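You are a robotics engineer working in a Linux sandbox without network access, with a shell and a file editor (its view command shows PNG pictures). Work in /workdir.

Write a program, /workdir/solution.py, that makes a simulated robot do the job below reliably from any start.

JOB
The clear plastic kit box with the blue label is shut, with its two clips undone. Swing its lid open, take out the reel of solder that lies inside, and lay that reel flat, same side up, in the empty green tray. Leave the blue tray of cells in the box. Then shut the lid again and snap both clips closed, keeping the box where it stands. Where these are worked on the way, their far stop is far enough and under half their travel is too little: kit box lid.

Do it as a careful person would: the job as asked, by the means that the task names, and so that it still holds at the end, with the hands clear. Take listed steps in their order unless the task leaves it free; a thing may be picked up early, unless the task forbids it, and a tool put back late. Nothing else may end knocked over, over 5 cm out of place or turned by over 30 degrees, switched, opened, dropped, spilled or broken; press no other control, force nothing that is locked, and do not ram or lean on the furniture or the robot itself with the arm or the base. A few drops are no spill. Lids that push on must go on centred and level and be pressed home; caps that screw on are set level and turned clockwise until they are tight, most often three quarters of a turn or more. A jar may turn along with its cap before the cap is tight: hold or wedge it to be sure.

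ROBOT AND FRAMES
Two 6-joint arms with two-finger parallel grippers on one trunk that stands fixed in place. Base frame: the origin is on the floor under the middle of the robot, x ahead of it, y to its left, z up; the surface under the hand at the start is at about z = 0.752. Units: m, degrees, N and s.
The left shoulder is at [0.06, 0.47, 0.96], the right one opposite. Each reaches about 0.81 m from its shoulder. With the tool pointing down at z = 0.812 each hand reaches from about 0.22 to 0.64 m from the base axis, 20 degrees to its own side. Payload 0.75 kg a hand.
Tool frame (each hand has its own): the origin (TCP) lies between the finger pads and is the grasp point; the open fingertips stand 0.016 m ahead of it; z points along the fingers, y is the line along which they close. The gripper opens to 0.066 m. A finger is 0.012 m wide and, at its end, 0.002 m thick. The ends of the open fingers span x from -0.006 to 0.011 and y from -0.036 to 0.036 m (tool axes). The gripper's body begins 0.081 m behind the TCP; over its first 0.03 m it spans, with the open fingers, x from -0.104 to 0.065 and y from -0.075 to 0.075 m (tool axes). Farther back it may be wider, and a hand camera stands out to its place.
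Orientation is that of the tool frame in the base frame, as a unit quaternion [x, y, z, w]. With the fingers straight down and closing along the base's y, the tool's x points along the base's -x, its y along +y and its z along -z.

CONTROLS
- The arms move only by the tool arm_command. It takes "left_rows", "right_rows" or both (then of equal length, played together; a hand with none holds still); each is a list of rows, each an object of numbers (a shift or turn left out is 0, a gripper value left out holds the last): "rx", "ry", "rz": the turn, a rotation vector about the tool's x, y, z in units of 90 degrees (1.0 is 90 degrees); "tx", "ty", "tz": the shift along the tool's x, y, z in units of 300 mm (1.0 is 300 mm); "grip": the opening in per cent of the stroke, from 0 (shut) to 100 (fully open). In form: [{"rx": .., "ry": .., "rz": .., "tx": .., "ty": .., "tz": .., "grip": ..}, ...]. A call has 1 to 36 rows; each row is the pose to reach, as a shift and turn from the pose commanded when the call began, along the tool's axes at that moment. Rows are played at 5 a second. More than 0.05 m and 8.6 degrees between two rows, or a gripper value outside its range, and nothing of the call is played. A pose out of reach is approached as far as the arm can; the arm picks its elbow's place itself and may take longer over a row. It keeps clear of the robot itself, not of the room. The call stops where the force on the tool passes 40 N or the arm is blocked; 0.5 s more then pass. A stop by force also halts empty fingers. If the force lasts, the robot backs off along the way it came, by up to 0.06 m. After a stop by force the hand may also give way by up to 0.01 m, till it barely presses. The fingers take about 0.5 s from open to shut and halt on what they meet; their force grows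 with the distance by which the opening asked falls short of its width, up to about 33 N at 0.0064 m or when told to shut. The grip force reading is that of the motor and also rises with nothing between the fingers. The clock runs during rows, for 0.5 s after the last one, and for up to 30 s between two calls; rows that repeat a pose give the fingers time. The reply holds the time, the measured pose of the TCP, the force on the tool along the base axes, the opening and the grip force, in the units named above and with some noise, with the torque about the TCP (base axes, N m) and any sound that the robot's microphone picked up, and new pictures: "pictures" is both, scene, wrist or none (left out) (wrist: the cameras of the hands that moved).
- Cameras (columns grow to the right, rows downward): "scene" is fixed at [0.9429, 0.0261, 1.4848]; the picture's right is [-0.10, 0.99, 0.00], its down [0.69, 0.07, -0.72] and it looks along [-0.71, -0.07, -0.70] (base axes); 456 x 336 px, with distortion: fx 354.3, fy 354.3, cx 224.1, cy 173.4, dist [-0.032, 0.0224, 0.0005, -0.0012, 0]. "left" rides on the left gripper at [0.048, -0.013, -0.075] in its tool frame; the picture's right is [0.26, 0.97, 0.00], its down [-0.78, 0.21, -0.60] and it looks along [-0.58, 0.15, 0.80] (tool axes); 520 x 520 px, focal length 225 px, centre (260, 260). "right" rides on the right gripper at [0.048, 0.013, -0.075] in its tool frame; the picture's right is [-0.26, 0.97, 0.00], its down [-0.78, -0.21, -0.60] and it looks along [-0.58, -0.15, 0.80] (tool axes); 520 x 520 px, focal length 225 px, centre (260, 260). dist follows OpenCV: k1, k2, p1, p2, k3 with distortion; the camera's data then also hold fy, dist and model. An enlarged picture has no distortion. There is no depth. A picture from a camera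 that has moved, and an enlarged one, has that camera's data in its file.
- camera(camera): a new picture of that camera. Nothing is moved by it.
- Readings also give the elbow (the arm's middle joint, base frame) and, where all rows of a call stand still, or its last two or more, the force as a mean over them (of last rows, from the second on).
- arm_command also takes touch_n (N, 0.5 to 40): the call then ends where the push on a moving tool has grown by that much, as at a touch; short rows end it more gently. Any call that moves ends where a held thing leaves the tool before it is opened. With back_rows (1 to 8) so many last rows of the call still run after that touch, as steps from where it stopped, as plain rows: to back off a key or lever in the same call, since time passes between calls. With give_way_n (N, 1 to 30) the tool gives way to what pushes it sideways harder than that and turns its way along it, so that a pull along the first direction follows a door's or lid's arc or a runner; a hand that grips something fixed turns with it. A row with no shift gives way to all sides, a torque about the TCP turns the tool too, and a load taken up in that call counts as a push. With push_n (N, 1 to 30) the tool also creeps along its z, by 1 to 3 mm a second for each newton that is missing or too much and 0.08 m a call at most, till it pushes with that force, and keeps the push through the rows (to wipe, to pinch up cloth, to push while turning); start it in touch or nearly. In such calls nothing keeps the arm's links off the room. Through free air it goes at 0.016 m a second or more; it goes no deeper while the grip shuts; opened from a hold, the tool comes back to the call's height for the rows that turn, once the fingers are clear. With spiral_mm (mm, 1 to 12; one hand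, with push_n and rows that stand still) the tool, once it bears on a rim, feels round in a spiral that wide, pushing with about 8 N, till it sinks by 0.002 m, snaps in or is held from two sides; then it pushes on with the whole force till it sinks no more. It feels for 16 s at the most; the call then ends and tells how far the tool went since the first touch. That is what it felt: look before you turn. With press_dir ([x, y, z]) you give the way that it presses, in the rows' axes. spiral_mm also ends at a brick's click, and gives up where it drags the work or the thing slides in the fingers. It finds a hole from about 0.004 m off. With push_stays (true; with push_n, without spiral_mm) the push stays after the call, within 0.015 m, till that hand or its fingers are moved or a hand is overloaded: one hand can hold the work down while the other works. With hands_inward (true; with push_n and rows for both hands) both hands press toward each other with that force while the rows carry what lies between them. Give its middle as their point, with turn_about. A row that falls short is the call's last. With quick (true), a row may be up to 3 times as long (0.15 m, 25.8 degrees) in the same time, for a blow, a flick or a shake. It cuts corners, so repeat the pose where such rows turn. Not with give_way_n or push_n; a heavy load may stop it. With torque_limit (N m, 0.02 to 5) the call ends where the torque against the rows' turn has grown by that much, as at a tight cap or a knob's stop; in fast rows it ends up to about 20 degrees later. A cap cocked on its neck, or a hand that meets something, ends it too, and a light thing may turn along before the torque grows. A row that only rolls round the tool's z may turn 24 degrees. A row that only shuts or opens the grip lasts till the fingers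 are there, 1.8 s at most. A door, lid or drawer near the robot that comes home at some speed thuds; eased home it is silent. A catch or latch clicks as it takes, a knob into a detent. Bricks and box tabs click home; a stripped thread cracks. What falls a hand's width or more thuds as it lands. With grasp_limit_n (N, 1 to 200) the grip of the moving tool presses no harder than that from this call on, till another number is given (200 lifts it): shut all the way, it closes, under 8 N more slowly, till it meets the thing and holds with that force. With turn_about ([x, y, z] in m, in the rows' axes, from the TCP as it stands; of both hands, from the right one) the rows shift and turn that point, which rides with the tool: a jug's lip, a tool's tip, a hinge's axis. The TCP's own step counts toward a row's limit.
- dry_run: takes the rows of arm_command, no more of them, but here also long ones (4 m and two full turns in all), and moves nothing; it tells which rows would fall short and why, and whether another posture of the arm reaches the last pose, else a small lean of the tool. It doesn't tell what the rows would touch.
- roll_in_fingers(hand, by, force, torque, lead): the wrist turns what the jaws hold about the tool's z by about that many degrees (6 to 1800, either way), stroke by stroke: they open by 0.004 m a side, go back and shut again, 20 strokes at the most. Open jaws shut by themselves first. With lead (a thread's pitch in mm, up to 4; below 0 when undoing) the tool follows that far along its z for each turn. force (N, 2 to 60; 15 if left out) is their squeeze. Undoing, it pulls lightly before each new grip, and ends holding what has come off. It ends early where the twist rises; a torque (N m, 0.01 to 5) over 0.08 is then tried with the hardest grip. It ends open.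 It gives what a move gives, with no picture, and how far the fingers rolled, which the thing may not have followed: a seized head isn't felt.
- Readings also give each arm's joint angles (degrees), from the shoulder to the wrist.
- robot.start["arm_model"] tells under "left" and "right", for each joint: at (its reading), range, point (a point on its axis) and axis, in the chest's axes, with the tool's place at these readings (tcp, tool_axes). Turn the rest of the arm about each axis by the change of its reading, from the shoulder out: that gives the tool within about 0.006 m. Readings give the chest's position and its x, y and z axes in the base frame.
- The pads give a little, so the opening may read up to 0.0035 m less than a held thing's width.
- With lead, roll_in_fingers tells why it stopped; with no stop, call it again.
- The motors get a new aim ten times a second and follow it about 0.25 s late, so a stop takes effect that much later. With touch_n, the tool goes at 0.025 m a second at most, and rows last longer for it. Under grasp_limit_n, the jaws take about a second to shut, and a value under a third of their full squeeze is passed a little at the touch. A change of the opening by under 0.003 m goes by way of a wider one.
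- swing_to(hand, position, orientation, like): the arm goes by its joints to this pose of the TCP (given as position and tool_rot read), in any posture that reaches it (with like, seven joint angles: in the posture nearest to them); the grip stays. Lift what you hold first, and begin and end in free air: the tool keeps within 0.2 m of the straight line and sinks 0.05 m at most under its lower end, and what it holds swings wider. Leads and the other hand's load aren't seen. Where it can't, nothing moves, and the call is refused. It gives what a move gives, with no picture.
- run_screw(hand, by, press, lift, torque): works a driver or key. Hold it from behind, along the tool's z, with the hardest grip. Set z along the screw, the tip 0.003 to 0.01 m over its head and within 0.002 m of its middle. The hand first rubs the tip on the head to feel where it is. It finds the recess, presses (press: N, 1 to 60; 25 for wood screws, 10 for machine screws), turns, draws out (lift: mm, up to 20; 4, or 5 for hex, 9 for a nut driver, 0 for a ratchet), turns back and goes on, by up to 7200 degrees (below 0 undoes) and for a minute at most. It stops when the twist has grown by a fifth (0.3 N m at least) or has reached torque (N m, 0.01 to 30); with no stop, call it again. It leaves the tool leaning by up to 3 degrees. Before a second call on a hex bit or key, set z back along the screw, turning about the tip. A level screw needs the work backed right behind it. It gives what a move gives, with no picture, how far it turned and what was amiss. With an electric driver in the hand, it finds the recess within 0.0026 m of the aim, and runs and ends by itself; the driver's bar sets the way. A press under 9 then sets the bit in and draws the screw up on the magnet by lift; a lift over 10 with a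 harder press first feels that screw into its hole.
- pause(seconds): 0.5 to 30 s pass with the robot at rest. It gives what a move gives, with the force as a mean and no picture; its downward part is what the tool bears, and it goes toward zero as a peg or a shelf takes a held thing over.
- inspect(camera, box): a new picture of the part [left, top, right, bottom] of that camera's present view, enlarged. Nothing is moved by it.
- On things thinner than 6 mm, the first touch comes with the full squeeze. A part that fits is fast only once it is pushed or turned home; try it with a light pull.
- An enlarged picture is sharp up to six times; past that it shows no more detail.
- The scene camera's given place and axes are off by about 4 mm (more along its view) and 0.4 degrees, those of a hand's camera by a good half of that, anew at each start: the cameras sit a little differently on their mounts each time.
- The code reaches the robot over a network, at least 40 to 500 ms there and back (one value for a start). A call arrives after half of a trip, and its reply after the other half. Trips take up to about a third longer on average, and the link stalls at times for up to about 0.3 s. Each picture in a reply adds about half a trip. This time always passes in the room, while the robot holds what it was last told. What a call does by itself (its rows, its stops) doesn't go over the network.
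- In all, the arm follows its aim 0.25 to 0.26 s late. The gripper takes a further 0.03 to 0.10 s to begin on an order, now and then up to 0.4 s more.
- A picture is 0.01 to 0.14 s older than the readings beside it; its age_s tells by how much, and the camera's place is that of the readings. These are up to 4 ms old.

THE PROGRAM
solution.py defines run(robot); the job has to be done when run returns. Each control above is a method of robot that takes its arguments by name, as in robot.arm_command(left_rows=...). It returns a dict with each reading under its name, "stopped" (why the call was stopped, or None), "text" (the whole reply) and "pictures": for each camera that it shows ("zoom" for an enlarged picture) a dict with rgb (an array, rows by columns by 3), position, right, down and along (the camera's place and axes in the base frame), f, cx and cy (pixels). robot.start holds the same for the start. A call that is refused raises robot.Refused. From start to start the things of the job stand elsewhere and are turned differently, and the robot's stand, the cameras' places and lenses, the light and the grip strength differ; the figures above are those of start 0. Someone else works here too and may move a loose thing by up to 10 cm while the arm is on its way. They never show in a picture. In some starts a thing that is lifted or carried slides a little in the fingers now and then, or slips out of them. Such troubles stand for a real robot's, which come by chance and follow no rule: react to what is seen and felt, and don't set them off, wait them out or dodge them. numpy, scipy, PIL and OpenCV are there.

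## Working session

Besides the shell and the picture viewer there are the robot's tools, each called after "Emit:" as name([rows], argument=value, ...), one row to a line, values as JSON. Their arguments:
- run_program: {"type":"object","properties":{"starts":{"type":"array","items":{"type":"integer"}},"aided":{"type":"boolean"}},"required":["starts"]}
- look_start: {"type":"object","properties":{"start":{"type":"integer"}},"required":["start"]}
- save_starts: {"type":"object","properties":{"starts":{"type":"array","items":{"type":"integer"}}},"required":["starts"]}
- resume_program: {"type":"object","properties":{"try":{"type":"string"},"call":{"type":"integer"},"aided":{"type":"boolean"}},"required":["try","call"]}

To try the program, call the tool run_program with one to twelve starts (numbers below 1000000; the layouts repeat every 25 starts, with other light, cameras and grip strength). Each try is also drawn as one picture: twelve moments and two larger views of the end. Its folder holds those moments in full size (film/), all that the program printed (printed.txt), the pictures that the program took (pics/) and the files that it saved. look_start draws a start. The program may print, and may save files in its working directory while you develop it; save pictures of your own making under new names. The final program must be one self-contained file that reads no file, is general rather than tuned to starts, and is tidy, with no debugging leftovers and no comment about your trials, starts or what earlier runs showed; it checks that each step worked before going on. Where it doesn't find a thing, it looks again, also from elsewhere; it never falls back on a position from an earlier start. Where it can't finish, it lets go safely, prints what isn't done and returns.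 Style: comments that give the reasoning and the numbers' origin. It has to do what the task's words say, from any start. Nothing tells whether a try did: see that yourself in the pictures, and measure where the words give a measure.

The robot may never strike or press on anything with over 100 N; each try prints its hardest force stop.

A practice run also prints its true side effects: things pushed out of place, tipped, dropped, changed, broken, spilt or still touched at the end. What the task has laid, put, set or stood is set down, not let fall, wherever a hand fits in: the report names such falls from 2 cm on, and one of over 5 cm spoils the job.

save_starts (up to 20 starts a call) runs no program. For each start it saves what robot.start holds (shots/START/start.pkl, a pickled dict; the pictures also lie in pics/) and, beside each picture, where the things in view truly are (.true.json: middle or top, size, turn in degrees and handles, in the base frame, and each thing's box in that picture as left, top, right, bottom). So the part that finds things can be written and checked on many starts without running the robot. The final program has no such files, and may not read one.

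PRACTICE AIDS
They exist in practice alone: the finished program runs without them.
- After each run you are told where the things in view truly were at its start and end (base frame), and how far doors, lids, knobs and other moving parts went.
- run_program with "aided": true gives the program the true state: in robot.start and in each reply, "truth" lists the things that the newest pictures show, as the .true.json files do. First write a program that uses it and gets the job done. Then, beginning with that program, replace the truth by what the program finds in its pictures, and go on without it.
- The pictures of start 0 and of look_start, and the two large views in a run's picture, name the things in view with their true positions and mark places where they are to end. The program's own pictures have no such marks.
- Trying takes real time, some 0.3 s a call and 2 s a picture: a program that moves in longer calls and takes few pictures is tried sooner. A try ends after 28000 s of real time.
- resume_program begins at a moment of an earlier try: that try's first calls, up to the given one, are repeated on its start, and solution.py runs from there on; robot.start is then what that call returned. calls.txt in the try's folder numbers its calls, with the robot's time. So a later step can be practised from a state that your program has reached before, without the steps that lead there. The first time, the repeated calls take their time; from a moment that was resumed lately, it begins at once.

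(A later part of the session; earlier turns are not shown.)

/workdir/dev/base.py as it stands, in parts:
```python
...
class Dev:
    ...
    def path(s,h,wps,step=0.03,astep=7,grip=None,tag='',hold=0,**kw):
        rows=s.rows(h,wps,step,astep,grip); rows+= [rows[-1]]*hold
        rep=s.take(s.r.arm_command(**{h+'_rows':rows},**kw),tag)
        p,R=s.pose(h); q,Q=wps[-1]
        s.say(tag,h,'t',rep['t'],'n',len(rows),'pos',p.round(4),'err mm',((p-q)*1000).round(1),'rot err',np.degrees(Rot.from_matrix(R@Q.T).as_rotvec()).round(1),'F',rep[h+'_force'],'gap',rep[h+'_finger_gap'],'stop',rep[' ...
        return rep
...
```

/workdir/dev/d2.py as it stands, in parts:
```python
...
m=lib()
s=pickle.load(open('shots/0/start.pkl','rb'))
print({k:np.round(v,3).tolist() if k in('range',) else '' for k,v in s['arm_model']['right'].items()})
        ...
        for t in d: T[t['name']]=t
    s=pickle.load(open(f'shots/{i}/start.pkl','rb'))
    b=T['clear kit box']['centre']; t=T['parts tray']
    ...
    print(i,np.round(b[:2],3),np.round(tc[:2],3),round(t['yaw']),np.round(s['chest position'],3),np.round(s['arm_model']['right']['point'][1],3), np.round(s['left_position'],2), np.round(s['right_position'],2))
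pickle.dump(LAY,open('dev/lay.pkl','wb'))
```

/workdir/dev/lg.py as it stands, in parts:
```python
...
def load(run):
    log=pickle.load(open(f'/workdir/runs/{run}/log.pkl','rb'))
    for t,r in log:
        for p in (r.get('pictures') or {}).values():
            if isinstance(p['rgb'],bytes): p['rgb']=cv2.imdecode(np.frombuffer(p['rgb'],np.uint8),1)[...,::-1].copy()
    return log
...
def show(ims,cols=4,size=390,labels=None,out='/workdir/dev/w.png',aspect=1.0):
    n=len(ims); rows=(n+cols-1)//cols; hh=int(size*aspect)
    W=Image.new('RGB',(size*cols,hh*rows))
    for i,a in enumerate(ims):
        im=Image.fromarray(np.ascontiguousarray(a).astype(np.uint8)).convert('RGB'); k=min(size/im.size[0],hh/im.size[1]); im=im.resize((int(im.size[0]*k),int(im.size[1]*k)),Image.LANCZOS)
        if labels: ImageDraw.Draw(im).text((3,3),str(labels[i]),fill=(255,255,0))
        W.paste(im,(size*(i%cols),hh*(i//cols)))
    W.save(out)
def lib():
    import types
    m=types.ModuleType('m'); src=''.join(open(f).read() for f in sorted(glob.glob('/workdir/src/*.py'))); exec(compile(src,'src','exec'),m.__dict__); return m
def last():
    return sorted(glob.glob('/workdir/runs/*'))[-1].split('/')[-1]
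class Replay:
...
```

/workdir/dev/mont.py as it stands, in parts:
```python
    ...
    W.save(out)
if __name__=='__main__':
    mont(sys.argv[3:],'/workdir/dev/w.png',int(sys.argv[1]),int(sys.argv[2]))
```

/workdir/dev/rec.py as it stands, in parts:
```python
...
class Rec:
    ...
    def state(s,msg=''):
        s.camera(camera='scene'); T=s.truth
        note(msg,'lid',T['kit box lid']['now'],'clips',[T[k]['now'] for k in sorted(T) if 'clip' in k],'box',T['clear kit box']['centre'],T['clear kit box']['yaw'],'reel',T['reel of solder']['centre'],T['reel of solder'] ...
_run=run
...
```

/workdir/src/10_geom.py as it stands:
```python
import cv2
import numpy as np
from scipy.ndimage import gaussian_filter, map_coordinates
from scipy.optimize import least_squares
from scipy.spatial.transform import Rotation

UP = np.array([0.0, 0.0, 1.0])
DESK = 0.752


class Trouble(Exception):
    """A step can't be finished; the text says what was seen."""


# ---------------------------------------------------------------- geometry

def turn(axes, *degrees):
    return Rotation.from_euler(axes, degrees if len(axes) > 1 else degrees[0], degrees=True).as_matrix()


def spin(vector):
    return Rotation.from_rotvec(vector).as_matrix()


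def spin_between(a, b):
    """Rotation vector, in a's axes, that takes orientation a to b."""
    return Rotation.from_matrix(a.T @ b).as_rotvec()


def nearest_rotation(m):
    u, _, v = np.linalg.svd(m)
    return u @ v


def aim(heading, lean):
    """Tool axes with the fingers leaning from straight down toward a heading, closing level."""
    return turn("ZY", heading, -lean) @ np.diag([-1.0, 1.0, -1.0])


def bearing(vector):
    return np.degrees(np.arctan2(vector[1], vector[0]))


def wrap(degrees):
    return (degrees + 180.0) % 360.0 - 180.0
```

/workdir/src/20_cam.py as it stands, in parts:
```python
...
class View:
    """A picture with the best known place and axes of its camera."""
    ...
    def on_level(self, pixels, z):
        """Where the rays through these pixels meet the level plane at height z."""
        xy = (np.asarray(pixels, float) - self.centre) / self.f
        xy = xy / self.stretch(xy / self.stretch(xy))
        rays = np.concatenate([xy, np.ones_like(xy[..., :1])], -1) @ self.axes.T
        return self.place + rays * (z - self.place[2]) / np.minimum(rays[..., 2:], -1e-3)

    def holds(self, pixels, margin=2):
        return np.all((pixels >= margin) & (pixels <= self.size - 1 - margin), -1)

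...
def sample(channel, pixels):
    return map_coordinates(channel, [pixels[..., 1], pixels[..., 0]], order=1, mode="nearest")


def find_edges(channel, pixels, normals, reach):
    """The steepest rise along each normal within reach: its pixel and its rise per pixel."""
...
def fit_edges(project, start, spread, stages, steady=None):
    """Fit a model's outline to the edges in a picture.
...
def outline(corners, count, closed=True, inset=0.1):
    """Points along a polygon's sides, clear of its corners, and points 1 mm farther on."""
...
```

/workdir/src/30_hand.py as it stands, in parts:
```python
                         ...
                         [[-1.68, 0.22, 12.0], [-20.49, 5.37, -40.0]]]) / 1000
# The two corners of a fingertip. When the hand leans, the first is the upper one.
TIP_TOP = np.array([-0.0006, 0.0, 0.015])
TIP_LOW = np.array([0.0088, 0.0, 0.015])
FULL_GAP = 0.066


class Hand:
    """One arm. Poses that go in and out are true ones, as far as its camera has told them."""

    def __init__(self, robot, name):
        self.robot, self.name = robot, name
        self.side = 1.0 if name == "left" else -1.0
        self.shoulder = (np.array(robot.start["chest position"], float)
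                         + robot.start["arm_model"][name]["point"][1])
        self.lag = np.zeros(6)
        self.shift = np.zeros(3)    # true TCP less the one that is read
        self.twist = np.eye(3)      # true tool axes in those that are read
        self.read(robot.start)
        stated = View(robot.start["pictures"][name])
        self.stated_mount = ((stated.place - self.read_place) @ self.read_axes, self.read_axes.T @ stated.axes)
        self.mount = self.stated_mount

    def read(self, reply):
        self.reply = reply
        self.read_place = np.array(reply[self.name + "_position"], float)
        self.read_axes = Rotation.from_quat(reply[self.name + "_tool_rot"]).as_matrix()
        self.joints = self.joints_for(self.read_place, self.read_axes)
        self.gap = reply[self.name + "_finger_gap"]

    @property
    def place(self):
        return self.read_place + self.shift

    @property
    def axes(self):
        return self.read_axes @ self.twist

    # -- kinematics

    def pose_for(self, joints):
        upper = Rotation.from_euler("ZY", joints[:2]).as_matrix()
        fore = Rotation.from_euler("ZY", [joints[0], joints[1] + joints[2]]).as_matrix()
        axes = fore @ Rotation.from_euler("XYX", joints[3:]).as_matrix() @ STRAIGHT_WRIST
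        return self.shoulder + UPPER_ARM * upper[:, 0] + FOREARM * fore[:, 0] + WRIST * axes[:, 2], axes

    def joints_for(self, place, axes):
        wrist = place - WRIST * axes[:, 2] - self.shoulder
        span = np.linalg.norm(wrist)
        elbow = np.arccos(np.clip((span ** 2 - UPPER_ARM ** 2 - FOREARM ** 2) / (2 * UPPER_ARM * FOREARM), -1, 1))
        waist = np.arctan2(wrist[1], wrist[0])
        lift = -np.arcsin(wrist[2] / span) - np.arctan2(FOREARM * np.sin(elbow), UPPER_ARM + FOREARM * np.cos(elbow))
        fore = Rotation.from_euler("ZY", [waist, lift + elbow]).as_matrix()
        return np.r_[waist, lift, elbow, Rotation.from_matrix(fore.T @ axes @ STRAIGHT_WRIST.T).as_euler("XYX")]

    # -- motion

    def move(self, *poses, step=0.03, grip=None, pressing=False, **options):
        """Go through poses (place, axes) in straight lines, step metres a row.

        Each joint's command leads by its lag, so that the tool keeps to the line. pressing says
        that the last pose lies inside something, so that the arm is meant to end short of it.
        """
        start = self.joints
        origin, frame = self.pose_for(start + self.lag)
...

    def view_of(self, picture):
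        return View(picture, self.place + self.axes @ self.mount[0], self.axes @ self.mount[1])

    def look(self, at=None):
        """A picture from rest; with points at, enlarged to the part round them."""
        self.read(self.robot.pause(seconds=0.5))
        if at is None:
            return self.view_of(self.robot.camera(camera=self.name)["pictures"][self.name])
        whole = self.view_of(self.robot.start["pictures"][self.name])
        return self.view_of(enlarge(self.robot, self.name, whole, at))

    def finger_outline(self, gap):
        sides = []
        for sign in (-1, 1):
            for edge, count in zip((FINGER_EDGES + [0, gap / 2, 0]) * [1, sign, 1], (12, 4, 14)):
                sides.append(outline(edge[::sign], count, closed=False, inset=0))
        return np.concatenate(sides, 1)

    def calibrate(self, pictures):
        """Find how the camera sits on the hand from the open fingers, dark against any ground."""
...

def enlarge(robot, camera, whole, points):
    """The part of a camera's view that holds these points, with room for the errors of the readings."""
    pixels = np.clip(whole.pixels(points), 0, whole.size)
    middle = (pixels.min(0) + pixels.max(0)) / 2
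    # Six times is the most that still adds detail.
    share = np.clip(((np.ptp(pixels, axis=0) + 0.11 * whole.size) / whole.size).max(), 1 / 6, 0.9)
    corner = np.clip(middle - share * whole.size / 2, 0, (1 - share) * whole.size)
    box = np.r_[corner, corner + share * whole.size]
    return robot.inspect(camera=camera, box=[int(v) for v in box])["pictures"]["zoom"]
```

View /workdir/dev/w.png

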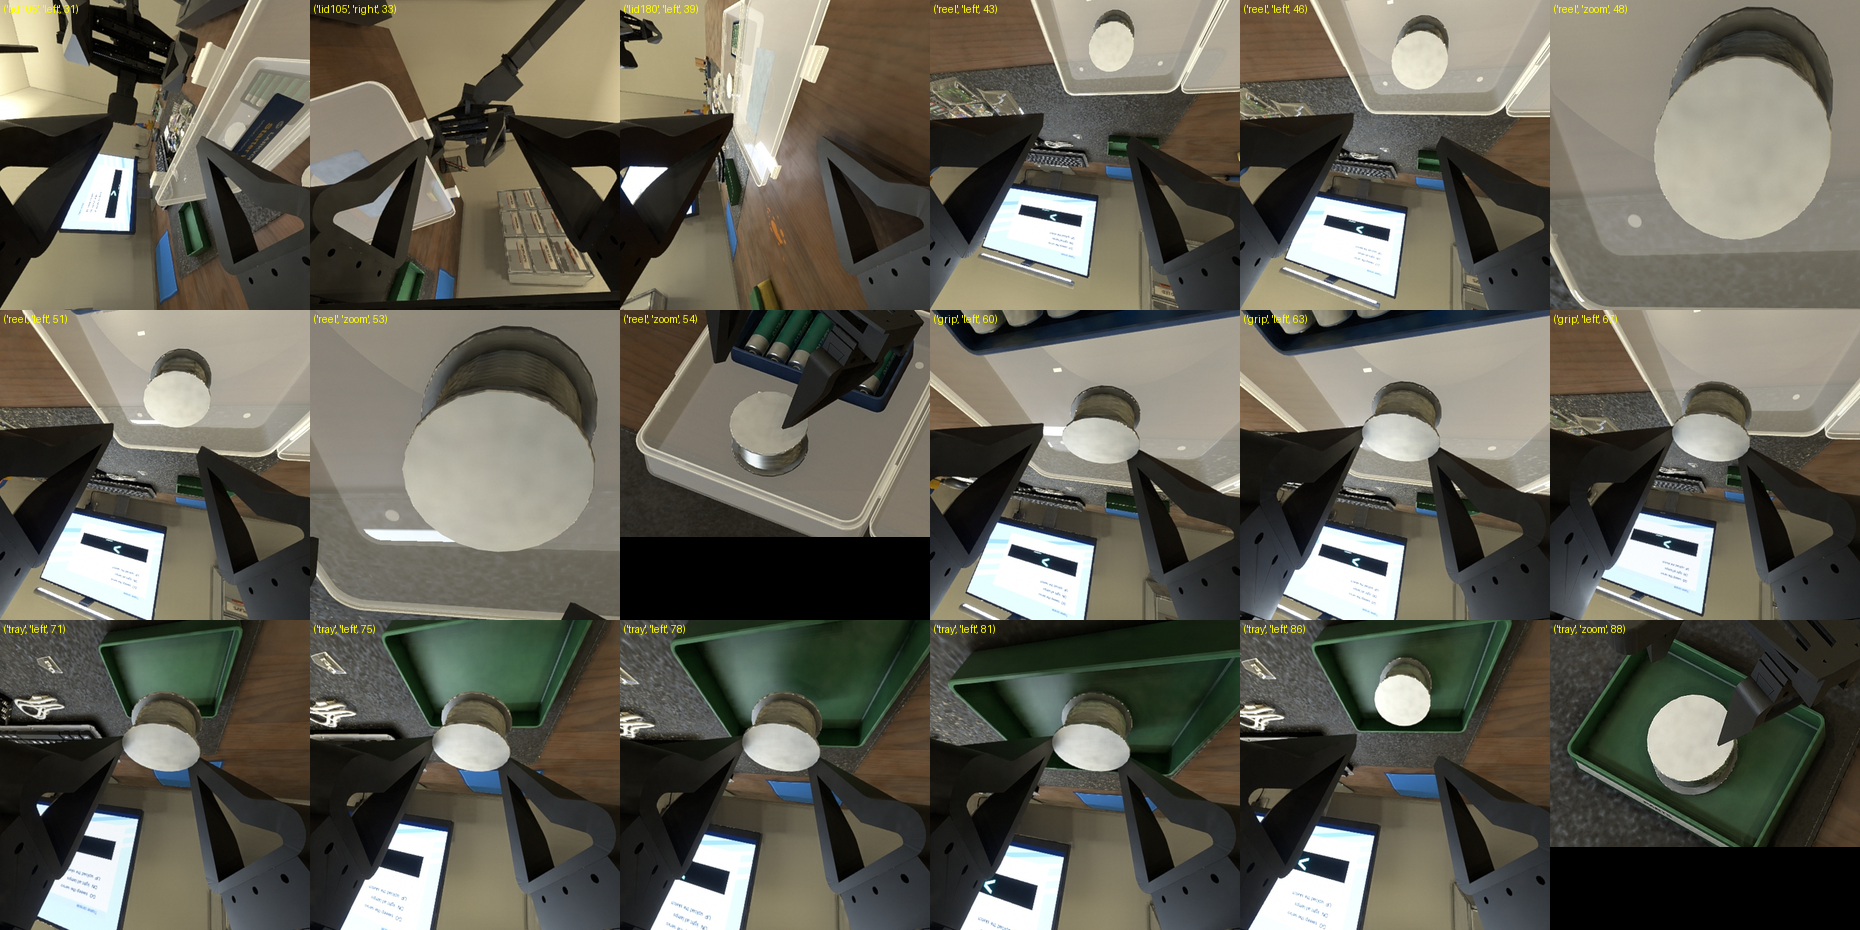

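```bash
cd /workdir; python - <<'E'
s=open('src/10_geom.py').read()
s=s.replace('''def bearing(vector):''','''def tipped(normal):
    """The least turn that takes straight up to this direction."""
    axis = np.cross(UP, normal)
    return spin(axis * np.arccos(np.clip(normal[2], -1, 1)) / max(np.linalg.norm(axis), 1e-9))


def bearing(vector):''')
open('src/10_geom.py','w').write(s)

s=open('src/20_cam.py').read()
s+='''

class Eye:
    """A camera on a carrier whose pose is read with an error; shift and twist are what is known of it."""

    def __init__(self, robot, name, doubt):
        self.robot, self.name = robot, name
        self.doubt = np.repeat(doubt, 3)    # how far place (m) and axes (rad) may be off
        self.shift = np.zeros(3)            # the true place less the one that is read
        self.twist = np.eye(3)              # the true axes in those that are read

    @property
    def place(self):
        return self.read_place + self.shift

    @property
    def axes(self):
        return self.read_axes @ self.twist

    def view_of(self, picture):
        return View(picture, self.place + self.axes @ self.mount[0], self.axes @ self.mount[1])

    def look(self, at=None):
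        """A new picture; with points at, enlarged to the part round them."""
        if at is None:
            return self.view_of(self.robot.camera(camera=self.name)["pictures"][self.name])
        whole = self.view_of(self.robot.start["pictures"][self.name])
        pixels = np.clip(whole.pixels(at), 0, whole.size)
        middle = (pixels.min(0) + pixels.max(0)) / 2
        # A tenth of the picture is room for the errors of the pose; past six times there is no more detail.
        share = np.clip((np.ptp(pixels, axis=0) / whole.size).max() + 0.12, 1 / 6, 0.98)
        corner = np.clip(middle - share * whole.size / 2, 0, (1 - share) * whole.size)
        box = [int(v) for v in np.r_[corner, corner + share * whole.size]]
        return self.view_of(self.robot.inspect(camera=self.name, box=box)["pictures"]["zoom"])


class Scene(Eye):
    def __init__(self, robot):
        # The task gives this camera's errors as about 4 mm and 0.4 degrees.
        super().__init__(robot, "scene", (0.004, 0.007))
        view = View(robot.start["pictures"]["scene"])
        self.read_place, self.read_axes, self.mount = view.place, view.axes, (np.zeros(3), np.eye(3))
'''
open('src/20_cam.py','w').write(s)

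s=open('src/30_hand.py').read()
s=s.replace("class Hand:","class Hand(Eye):")
s=s.replace('''        self.robot, self.name = robot, name
        self.side''','''        # The task gives the readings' errors as some millimetres and 2 to 6 degrees.
        super().__init__(robot, name, (0.012, 0.05))
        self.side''')
s=s.replace('''        self.shift = np.zeros(3)    # true TCP less the one that is read
        self.twist = np.eye(3)      # true tool axes in those that are read
''','')
a=s.index("    @property\n    def place"); b=s.index("    # -- kinematics")
s=s[:a]+s[b:]
a=s.index("    def view_of(self, picture):"); b=s.index("    def finger_outline")
s=s[:a]+'''    def look(self, at=None):
        # The pause lets the arm come to rest and gives the readings that go with the picture.
        self.read(self.robot.pause(seconds=0.5))
        return super().look(at)

'''+s[b:]
s=s[:s.index("\n\ndef enlarge")]
s=s.replace('''    # -- motion
''','''    def reaches(self, place, axes):
        """Whether the pose keeps 1 cm from full stretch, and 14 degrees from a straight wrist, which locks."""
        joints = np.degrees(self.joints_for(place - self.shift, axes @ self.twist.T))
        return 22 < joints[2] < 150 and 14 < joints[4] < 120

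    # -- motion
''')
a=s.index("# The two corners of a fingertip"); b=s.index("FULL_GAP = 0.066")
s=s[:a]+'''# The middle of a fingertip's end, in the same axes.
FINGERTIP = np.array([0.004, 0.0, 0.015])
'''+s[b:]
open('src/30_hand.py','w').write(s)
E
cat > src/40_box.py <<'E'


# ---------------------------------------------------------------- the box and the tray

def rectangle(length, width, z=0.0):
    return np.array([[-1, -1, 0], [1, -1, 0], [1, 1, 0], [-1, 1, 0]]) * [length / 2, width / 2, 0] + z * UP


def patches(mask):
    """The convex outlines of a mask's largest patches."""
    found, _ = cv2.findContours(mask.astype(np.uint8), cv2.RETR_EXTERNAL, cv2.CHAIN_APPROX_NONE)
    return [cv2.convexHull(p)[:, 0] for p in sorted(found, key=cv2.contourArea, reverse=True)[:8]
            if cv2.contourArea(p) > 40]


def colours(view):
    return np.moveaxis(cv2.GaussianBlur(view.rgb, (0, 0), 0.8), 2, 0)


class Thing:
    """Something level and rectangular that is known by its colour."""

    def __init__(self, place, yaw):
        self.place, self.yaw = np.array([place[0], place[1], self.HEIGHT]), yaw

    def at(self, points):
        return self.place + np.asarray(points, float) @ turn("z", self.yaw).T

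    def local(self, points):
        return (points - self.place) @ turn("z", self.yaw)

    def moved(self, x):
        other = copy.copy(self)
        other.place, other.yaw = self.place + [x[0], x[1], 0], self.yaw + np.degrees(x[2])
        return other


# The box's own frame: the origin is the middle of the label on the shut lid, x runs along the
# hinge and y from the clips to the hinge. Sizes are measured in enlarged pictures.
HINGE = np.array([0.0, 0.0825, -0.0075])
CLIP_X = 0.047


class Box(Thing):
    """The lid is clear, so its blue label is what the cameras go by."""

    HEIGHT, SIDES = DESK + 0.0405, (0.094, 0.0508)
    lid = 0.0

    def edges(self, camera):
        points = outline(rectangle(*self.SIDES)[::1 if self.lid < 90 else -1], 24)
        return self.at((points - HINGE) @ turn("x", -self.lid).T + HINGE)

    def tint(self, view):
        """The pixels of the thing's colour, a channel that rises out of it, and where its rim may lie."""
        red, green, blue = colours(view)
        mask = (blue - red > 0.2 * (blue + red) + 8) & (blue > green)
        # Beside a true edge of the label lies the whitish lid, not a dark finger.
        ink = np.percentile(red[mask], 30) if mask.any() else 0
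        return mask, red - blue, red > 1.5 * ink + 10

    @staticmethod
    def seen(hits):
        """A good part of each of the four sides is needed for the label's distance and slant."""
        return hits.min() >= 0.25 and hits.mean() >= 0.6


class Tray(Thing):
    """The green tray; its own frame begins in the middle of its rim."""

    HEIGHT, SIDES, FOOT = DESK + 0.024, (0.124, 0.084), (0.118, 0.078)

    def edges(self, camera):
        # Where a wall's outside faces the camera, the green ends at its foot, else at its rim.
        rim, foot = (self.at(outline(corners, 24, inset=0.13)) for corners in
                     (rectangle(*self.SIDES), rectangle(*self.FOOT, DESK - self.HEIGHT)))
        outward = np.cross(rim[1] - rim[0], foot[0] - rim[0])
        return np.where((((camera - rim[0]) * outward).sum(1) < 0)[:, None], foot, rim)

    def tint(self, view):
        red, green, blue = colours(view)
        greenness = (green - np.maximum(red, blue)) / (green + 20)
        return greenness > 0.1, -100 * greenness, greenness < 0.1

    @staticmethod
    def seen(hits):
        """Three sides place a tray of known size; the held reel or the picture's rim may hide the fourth."""
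        return np.sort(hits)[1] >= 0.2 and hits.mean() >= 0.35


def centre_of(patch):
    moments = cv2.moments(patch)
    return np.array([moments["m10"], moments["m01"]]) / moments["m00"]


def edge_stages(view, patch, channel, beside):
    """Edge finders for a coloured patch: first on its filled outline, which hides any print, then finely."""
    filled = np.ones(channel.shape, np.float32)
    cv2.fillConvexPoly(filled, patch, 0.0)

    def finder(image, least):
        def find(pixels, normals, reach):
            edges, rise = find_edges(image, pixels, normals, reach)
            outside = sample(beside.astype(np.float32), edges + 3 * normals) > 0.5
            return edges, 1.0 * ((rise > least) & outside & view.holds(edges, 3))
        return find

    coarse, fine = finder(gaussian_filter(filled, 1.0), 0.1), finder(channel, 1.5)
    size = np.sqrt(cv2.contourArea(patch))
    return [(max(3, size * share), coarse) for share in (0.4, 0.25, 0.12, 0.05)] + [(3, fine), (2.5, fine)]


def register(eye, thing, loose):
    """Lay a thing's outline on an enlarged picture of it, and correct the eye's pose by it.

    A loose thing is itself shifted and turned to fit; else all of the difference is the eye's.
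    Returns the thing where it was seen, or None.
    """
    view = eye.look(at=thing.edges(eye.place)[0])
    camera = view.place

    def project(x):
        axes = eye.read_axes @ spin(x[6:])
        view.place, view.axes = eye.read_place + x[3:6] + axes @ eye.mount[0], axes @ eye.mount[1]
        return view.pixels(thing.moved(x).edges(camera))

    known = np.r_[0, 0, 0, eye.shift, spin_between(np.eye(3), eye.twist)]
    spread = np.r_[[0.05, 0.05, 0.3] if loose else [1e-5] * 3, eye.doubt]
    mask, channel, beside = thing.tint(view)
    for patch in patches(mask)[:2]:
        # Begin with the middle of the outline's visible part on the middle of the patch.
        pixels = np.clip(project(known)[0], 0, view.size - 1).astype(np.float32)
        expected = cv2.convexHull(pixels)
        if not 0.3 < cv2.contourArea(patch) / (cv2.contourArea(expected) + 1) < 3:
            continue
        height = thing.edges(camera)[0, :, 2].mean()
        seen, meant = view.on_level([centre_of(patch), centre_of(expected)], height)
        start = known.copy()
        start[[0, 1] if loose else [3, 4]] += (seen - meant)[:2] * (1 if loose else -1)
        x, hits = fit_edges(project, start, spread, edge_stages(view, patch, channel, beside), known)
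        # A fit that needs three times the eye's own error belongs to something else, or the thing has moved.
        if thing.seen(hits.reshape(4, -1).mean(1)) and np.all(np.abs(x[3:]) < 3 * eye.doubt):
            if isinstance(eye, Hand):
                eye.shift, eye.twist = x[3:6], spin(x[6:])
            return thing.moved(x)
    return None


def find(kind, eye):
    """Look all over an eye's picture for a patch of the right colour and size, then look closely."""
    view = eye.look()
    for patch in patches(kind((0, 0), 0).tint(view)[0]):
        middle, sides, yaw = cv2.minAreaRect(view.on_level(patch, kind.HEIGHT)[:, :2].astype(np.float32))
        sizes = np.sort(sides)[::-1] / kind.SIDES
        # Up to a third may be hidden, and the tray's walls add to its outline.
        if np.all((sizes > 0.65) & (sizes < 1.7)) and np.hypot(*middle) < 1.0:
            yaw = (yaw + (0 if sides[0] > sides[1] else 90) + 90) % 180 - 90
            thing = register(eye, kind(middle, yaw), loose=True)
            if thing:
                return thing
    return None


# ---------------------------------------------------------------- the reel

REEL_RADIUS, REEL_HEIGHT = 0.026, 0.026


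class Reel:
    """The middle of the reel's upper flange, a white disc, and the way it faces."""

    def __init__(self, top, normal=UP):
        self.top, self.normal = top, normal

    @property
    def tilt(self):
        return np.degrees(np.arccos(min(1.0, self.normal[2])))

    def rim(self):
        angles = -np.linspace(0, 2 * np.pi, 72, endpoint=False) - np.array([[0.0], [0.02]])
        circle = REEL_RADIUS * np.stack([np.cos(angles), np.sin(angles), 0 * angles], -1)
        return self.top + circle @ tipped(self.normal).T


def whiteness(view):
    return gaussian_filter(np.log(view.rgb.min(2) + 12), 1.0)


def white_discs(view, near, reach):
    """Middles of bright level discs of the reel's size round a place, the clearest first."""
    steps = np.arange(-reach - 0.03, reach + 0.03, 0.001)
    grid = near + np.stack(np.meshgrid(steps, steps, [0.0]), -1)[:, :, 0]
    pixels = view.pixels(grid)
    slopes = np.array(np.gradient(gaussian_filter(sample(whiteness(view), pixels), 1.3)))
    # Only the direction of a slope counts, once it stands out of the grain (2 % a millimetre).
    slopes *= view.holds(pixels) / np.maximum(np.hypot(*slopes), 0.02)
    offsets = np.mgrid[-30:31, -30:31]
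    distance = np.hypot(*offsets) + 1e-9
    ring = np.abs(distance - 1000 * REEL_RADIUS) < 2
    score = sum(cv2.filter2D(slope, -1, -offset / distance * ring / ring.sum(), borderType=cv2.BORDER_CONSTANT)
                for slope, offset in zip(slopes, offsets))
    peaks = (score == cv2.dilate(score, np.ones((21, 21)))) & (score > 0.35)
    return grid[peaks][np.argsort(-score[peaks])[:3]]


def fit_reel(view, guess):
    """The reel near a guess; the flange's ellipse gives its distance and its slant. None if it isn't there."""
    channel = whiteness(view)

    def reel_for(x):
        return Reel(guess.top + x[:3], spin([x[3], x[4], 0]) @ guess.normal)

    def finder(pixels, normals, reach):
        edges, rise = find_edges(channel, pixels, normals, reach)
        return edges, 1.0 * ((rise > 0.015) & view.holds(edges, 3))

    size = np.ptp(view.pixels(guess.rim()[0]), axis=0).mean()
    x, hits = fit_edges(lambda x: view.pixels(reel_for(x).rim()), np.zeros(5), np.array([0.01] * 3 + [0.15] * 2),
                        [(max(3, size * share), finder) for share in (0.12, 0.08, 0.05, 0.03, 0.02, 0.015)])
    return reel_for(x) if hits.mean() > 0.5 else None


def find_reel(eye, near, reach):
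    """The reel, lying within reach of a place."""
    near = np.array([near[0], near[1], DESK + 0.002 + REEL_HEIGHT])
    view = eye.look(at=near + rectangle(2 * reach + 0.06, 2 * reach + 0.06))
    for top in white_discs(view, near, reach):
        reel = fit_reel(view, Reel(top))
        if reel and abs(reel.top[2] - near[2]) < 0.02:
            return reel
    return None
E
sed -i 's/^import cv2$/import copy\n\nimport cv2/' src/10_geom.py
cat > dev/t1.py <<'E'
import sys,json; sys.path.insert(0,'dev')
from lg import *
m=lib()
class Fake:
    def __init__(s,start,zooms=()): s.start=start
    def camera(s,camera): return s.start
    def pause(s,seconds): return s.start
    def inspect(s,camera,box):
        p=s.start['pictures'][camera]; l,t,r,b=box; H,W=p['rgb'].shape[:2]; k=W/(r-l)
        K=np.array([[p['f'],0,p['cx']-.5],[0,p['f'],p['cy']-.5],[0,0,1]]); K2=np.array([[p['f']*k,0,(p['cx']-l)*k-.5],[0,p['f']*k,(p['cy']-t)*k-.5],[0,0,1]])
        mx,my=cv2.initUndistortRectifyMap(K,np.array(p.get('dist',[0]*5),float),None,K2,(W,H),cv2.CV_32F)
        z=dict(p,rgb=cv2.remap(p['rgb'],mx,my,cv2.INTER_CUBIC),f=p['f']*k,cx=(p['cx']-l)*k,cy=(p['cy']-t)*k); z.pop('dist',None); s.z=z
        return {'pictures':{'zoom':z}}
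if __name__=='__main__':
  LAY=pickle.load(open('dev/lay.pkl','rb'))
  for i in range(25):
    f=Fake(pickle.load(open(f'shots/{i}/start.pkl','rb'))); sc=m.Scene(f); out=[]
    for kind,tr,yaw in((m.Box,LAY[i][0],0),(m.Tray,LAY[i][1],LAY[i][2])):
        t=m.find(kind,sc); out.append(t and (((t.place[:2]-tr)*1000).round().tolist(),round((t.yaw-yaw+90)%180-90,1)))
    print(i,out)
E
python dev/t1.py
```

```text
0 [None, None]
1 [None, None]
2 [None, None]
3 [None, None]
4 [None, None]
5 [None, None]
6 [None, None]
7 [None, None]
8 [None, None]
9 [None, None]
10 [None, None]
11 [None, None]
12 [None, None]
13 [None, None]
14 [None, None]
15 [None, None]
16 [None, None]
17 [None, None]
18 [None, None]
19 [None, None]
20 [None, None]
21 [None, None]
22 [None, None]
23 [None, None]
24 [None, None]
```

```bash
cd /workdir; cat > dev/t2.py <<'E'
from t1 import *
fe=m.fit_edges
def fit(project,start,spread,stages,steady=None):
    x,h=fe(project,start,spread,stages,steady)
    print(np.round(start,3),np.round(x,3),h.reshape(4,-1).mean(1).round(2)); return x,h
m.fit_edges=fit
f=Fake(pickle.load(open(f'shots/0/start.pkl','rb'))); sc=m.Scene(f)
print({k:v for k,v in f.start['pictures']['scene'].items() if k!='rgb'})
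v=sc.look()
for kind in(m.Box,m.Tray):
    for patch in m.patches(kind((0,0),0).tint(v)[0]): print(cv2.minAreaRect(v.on_level(patch, kind.HEIGHT)[:, :2].astype(np.float32)))
    print(m.find(kind,sc))
E
cd dev; ln -sf ../shots shots; cd ..; PYTHONPATH=dev python dev/t2.py
```

```text
Traceback (most recent call last):
  File "/workdir/dev/t2.py", line 1, in <module>
    from t1 import *
  File "/workdir/dev/t1.py", line 2, in <module>
    from lg import *
  File "/workdir/dev/lg.py", line 1, in <module>
    import pickle,glob,numpy as np,cv2
ModuleNotFoundError: No module named 'cv2'
```

```bash
cd /workdir; rm dev/shots; python dev/t2.py
```

```text
{'position': array([0.9429, 0.0261, 1.4848]), 'right': array([-0.1026,  0.9947,  0.    ]), 'down': array([ 0.6927,  0.0714, -0.7177]), 'along': array([-0.7139, -0.0736, -0.6964]), 'f': 354.3, 'cx': 224.1, 'cy': 173.4, 'fy': 354.3, 'dist': array([-0.032 ,  0.0224,  0.0005, -0.0012,  0.    ]), 'model': 'radial', 'age_s': 0.081}
((0.33539310097694397, 0.010093793272972107), (0.045664142817258835, 0.08686398714780807), 89.46281433105469)
((0.6255365014076233, -0.3131498694419861), (0.026866262778639793, 0.018827874213457108), 41.85786819458008)
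[-0.  0.  0.  0.  0.  0.  0.  0.  0.] [-0.015 -0.001  0.01   0.     0.     0.002  0.011 -0.001  0.001] [0.58 0.58 0.54 0.42]
None
((0.5454440712928772, -0.005191914737224579), (0.14172779023647308, 0.09269294887781143), 2.991894483566284)
((0.6130345463752747, 0.3701455593109131), (0.04008261114358902, 0.09397440403699875), 5.632249355316162)
[-0.003  0.     0.     0.     0.     0.     0.     0.     0.   ] [ 0.055  0.002 -0.019 -0.    -0.    -0.03  -0.048 -0.006  0.006] [0.   0.83 0.92 0.67]
None
```

```bash
cd /workdir; cat > dev/t3.py <<'E'
from t1 import *
LAY=pickle.load(open('dev/lay.pkl','rb'))
class F4(Fake):
    def __init__(s,run):
        s.log=load(run); s.start=s.log[0][1]
        s.Z=[r['pictures']['zoom'] for t,r in s.log[1:] if 'zoom' in r.get('pictures',{}) and np.allclose(r['pictures']['zoom']['position'],s.start['pictures']['scene']['position'],atol=1e-3)]
    def inspect(s,camera,box):
        p=s.start['pictures']['scene']; c=(np.array(box[:2])+box[2:])/2
        mid=lambda z:(np.array([228-z['cx'],168-z['cy']])*p['f']/z['f']+[p['cx'],p['cy']])
        s.z=min(s.Z,key=lambda z:np.linalg.norm(mid(z)-c)); return {'pictures':{'zoom':s.z}}
fe=m.fit_edges
def fit(project,start,spread,stages,steady=None):
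    x,h=fe(project,start,spread,stages,steady); fit.last=(project(x)[0],h,x)
    return x,h
m.fit_edges=fit
def draw(rgb,px,h,k=1):
    im=cv2.resize(np.asarray(rgb,np.uint8),None,fx=k,fy=k,interpolation=cv2.INTER_CUBIC)
    for p,g in zip(px,h): cv2.circle(im,tuple(np.round((p+.5)*k-.5).astype(int)),1,(255,255,0) if g else (255,0,0),-1)
    return im
if __name__=='__main__':
  ims=[]
  for i in(1,3,5,8,12,14,17,19):
    f=F4(f'004_start{i}'); sc=m.Scene(f); out=[]
    for kind,tr,yaw in((m.Box,LAY[i][0],0),(m.Tray,LAY[i][1],LAY[i][2])):
        t=m.find(kind,sc); out.append(t and (((t.place[:2]-tr)*1000).round().tolist(),round((t.yaw-yaw+90)%180-90,1)))
        px,h,x=fit.last; out.append(h.reshape(4,-1).mean(1).round(1).tolist()); out.append((x[3:]*1000).round().tolist())
        if kind is m.Tray: ims.append(draw(f.z['rgb'],px,h))
    print(i,*out)
  show(ims,4,456,aspect=336/456)
E
python dev/t3.py
```

```text
1 ([11.0, 7.0], np.float64(0.1)) [1.0, 1.0, 1.0, 1.0] [-0.0, -0.0, -7.0, -1.0, 6.0, -5.0] None [1.0, 1.0, 0.0, 0.0] [-0.0, -0.0, 2.0, 3.0, -1.0, 1.0]
3 ([1.0, 10.0], np.float64(-0.3)) [1.0, 1.0, 1.0, 1.0] [-0.0, -0.0, -10.0, -13.0, 6.0, -7.0] None [0.0, 1.0, 1.0, 0.0] [-0.0, -0.0, 0.0, -2.0, 0.0, -0.0]
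5 ([-13.0, 2.0], np.float64(0.0)) [1.0, 1.0, 1.0, 1.0] [0.0, 0.0, -2.0, -12.0, -2.0, 4.0] None [1.0, 1.0, 1.0, 0.9] [0.0, 0.0, -19.0, -16.0, -5.0, 11.0]
8 ([1.0, -20.0], np.float64(0.6)) [1.0, 1.0, 1.0, 1.0] [-0.0, 0.0, -5.0, -3.0, -3.0, 3.0] None [1.0, 1.0, 1.0, 1.0] [-0.0, 0.0, -14.0, -65.0, 2.0, -3.0]
12 ([-7.0, 9.0], np.float64(-0.3)) [1.0, 1.0, 1.0, 1.0] [0.0, -0.0, -6.0, 3.0, 7.0, -10.0] None [0.2, 1.0, 0.4, 1.0] [-0.0, -0.0, -22.0, -20.0, 17.0, -23.0]
14 ([2.0, -12.0], np.float64(0.4)) [1.0, 1.0, 1.0, 1.0] [0.0, 0.0, -5.0, 3.0, -3.0, 5.0] None [0.0, 1.0, 1.0, 1.0] [-0.0, 0.0, -7.0, -21.0, -4.0, 6.0]
17 ([5.0, 4.0], np.float64(0.0)) [1.0, 1.0, 1.0, 1.0] [0.0, -0.0, -7.0, 9.0, 4.0, -4.0] None [0.0, 1.0, 1.0, 1.0] [-0.0, -0.0, -35.0, -28.0, -7.0, 7.0]
19 None [1.0, 1.0, 1.0, 1.0] [-0.0, -0.0, -14.0, 8.0, 5.0, -5.0] None [0.0, 1.0, 1.0, 1.0] [-0.0, -0.0, -26.0, -30.0, -7.0, 8.0]
```

View /workdir/dev/w.png

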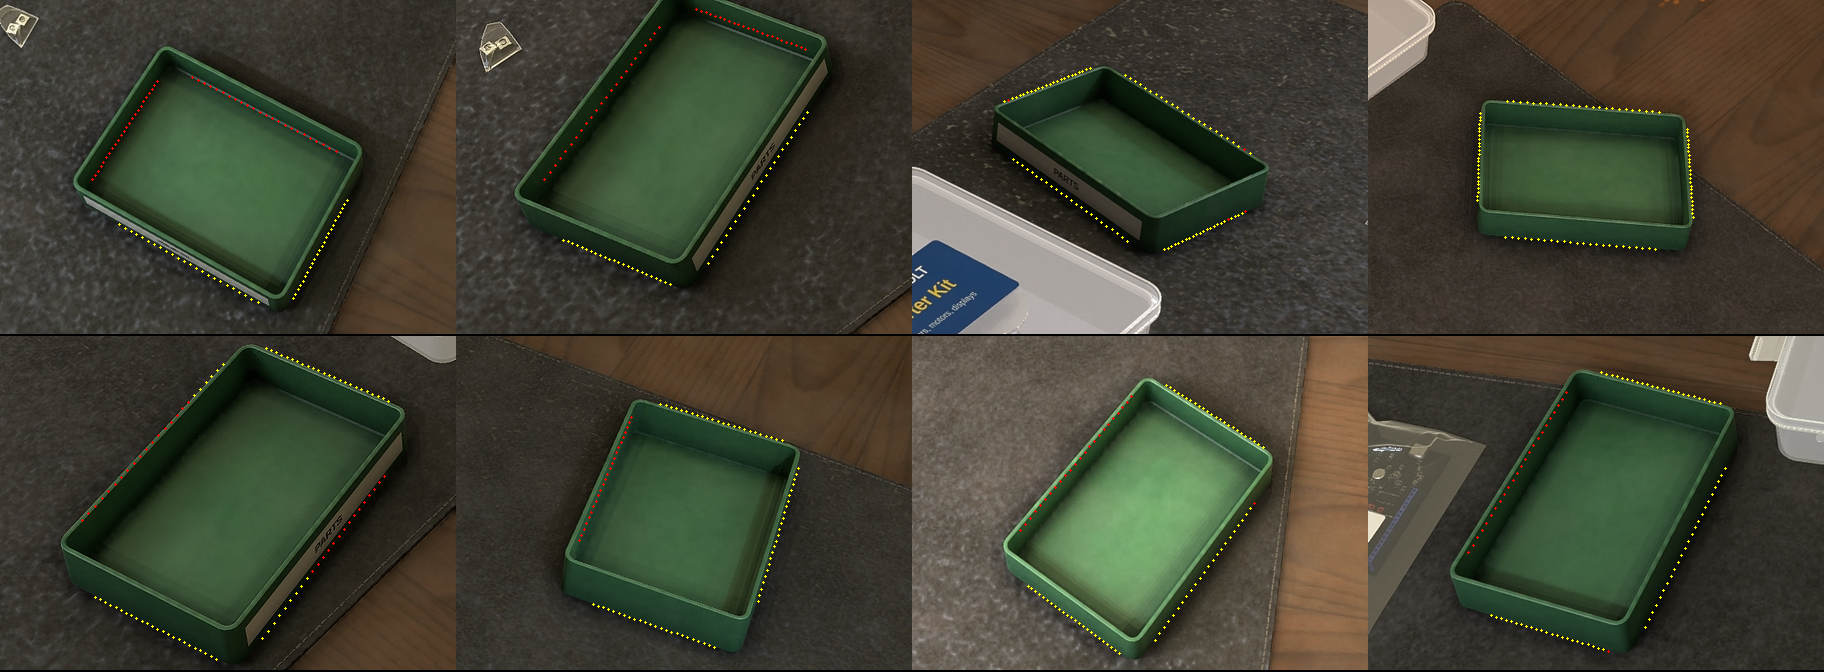

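```bash
cd /workdir; cat > dev/t4.py <<'E'
from t3 import *
from scipy.optimize import least_squares
m.Tray.SIDES=(0.131,0.091); m.Tray.FOOT=(0.129,0.089)
D=[]
for i in(1,3,5,8,12,14,17,19):
    f=F4(f'004_start{i}'); sc=m.Scene(f)
    sc.doubt=sc.doubt*3
    t=m.find(m.Tray,sc); px,h,x=fit.last
    v=m.View(f.z); mask,ch,bes=t.tint(v)
    al=np.roll(px.reshape(4,24,2),-1,1)[:,:1]-px.reshape(4,24,2)[:,:1]; al=np.repeat(al,24,1).reshape(-1,2); al/=np.linalg.norm(al,axis=1)[:,None]; n=np.c_[-al[:,1],al[:,0]]
    e,r=m.find_edges(ch,px,n,5); ok=(r>3)&v.holds(e,3)
    print(i,h.reshape(4,-1).mean(1).round(1),ok.mean())
    yaw=t.yaw-((t.yaw-LAY[i][2]+90)%180-90)
    D.append((v,v.place.copy(),v.axes.copy(),LAY[i][1],yaw,e,n,ok))
def res(x):
    m.Tray.SIDES=x[:2]; m.Tray.FOOT=x[2:4]; m.Tray.HEIGHT=m.DESK+x[4]; out=[]
    for k,(v,p,a,c,yaw,e,n,ok) in enumerate(D):
        y=x[5+7*k:12+7*k]; v.place=p+y[:3]; v.axes=a@m.spin(y[3:6])
        q=v.pixels(m.Tray(c,yaw+y[6]).edges(p)[0]); out+=[((q-e)*n).sum(1)[ok]/2,y/[.004,.004,.006,.007,.007,.007,.4]]
    return np.concatenate(out)
r=least_squares(res,np.r_[.131,.091,.129,.089,.024,np.zeros(56)],loss='soft_l1',x_scale=0.001); print(r.x[:5],np.std(r.fun), np.sqrt(np.diag(np.linalg.inv(r.jac.T@r.jac)))[:5])
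# label: red against red-blue, hand zooms
import itertools
for run in('009_start0','012_start1'):
  for mode in(0,1):
    r=Replay(run); T={t['name']:t for t in r.start['truth']}; box=m.Box(np.array(T['kit box lid']['pivot'])+[-0.0003,-0.0825,0],0.0)
    if mode:
        old=box.tint; box.tint=lambda v:(old(v)[0],m.colours(v)[0],old(v)[2])
    for n in('left','right'):
        H=m.Hand(r,n); H.calibrate([r.camera()['pictures'][n],r.start['pictures'][n]]); print(run,mode,n,bool(m.register(H,box,False)),(H.shift*1000).round(1),np.degrees(m.spin_between(np.eye(3),H.twist)).round(1),fit.last[1].reshape(4,-1).mean(1).round(1))
E
python dev/t4.py
```

```text
1 [1. 1. 1. 1.] 1.0
3 [1.  1.  1.  0.6] 0.9166666666666666
5 [1. 1. 1. 1.] 1.0
8 [1. 1. 1. 1.] 1.0
12 [1. 1. 1. 1.] 1.0
14 [1.  1.  0.9 1. ] 1.0
17 [1. 1. 1. 1.] 1.0
19 [1. 1. 1. 1.] 1.0
[0.13216005 0.09087369 0.12985172 0.09104209 0.02269934] 0.2826084535109057 [1.16912419e-03 6.42971895e-03 2.34614346e-06 6.24180436e-03
 6.45253970e-04]
009_start0 0 left True [-7.2 -8.1 -9.5] [-2.   1.7  2.8] [1. 1. 1. 1.]
009_start0 0 right True [ 3.3  5.1 -0.1] [-0.7  1.3 -2. ] [1. 1. 1. 1.]
009_start0 1 left True [-7.1 -8.4 -9.5] [-2.   1.7  2.8] [1. 1. 1. 1.]
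009_start0 1 right True [ 3.2  5.6 -0.1] [-0.6  1.2 -2. ] [1. 1. 1. 1.]
012_start1 0 left True [ -5.2  -5.  -11.3] [-2.6  0.9 -0.8] [1. 1. 1. 1.]
012_start1 0 right True [ 4.2  1.  -3.7] [ 0.6 -0.3  0. ] [1. 1. 1. 1.]
012_start1 1 left True [ -5.2  -5.3 -11.4] [-2.6  0.9 -0.8] [1. 1. 1. 1.]
012_start1 1 right True [ 4.2  1.5 -3.7] [ 0.7 -0.4  0. ] [1. 1. 1. 1.]
```

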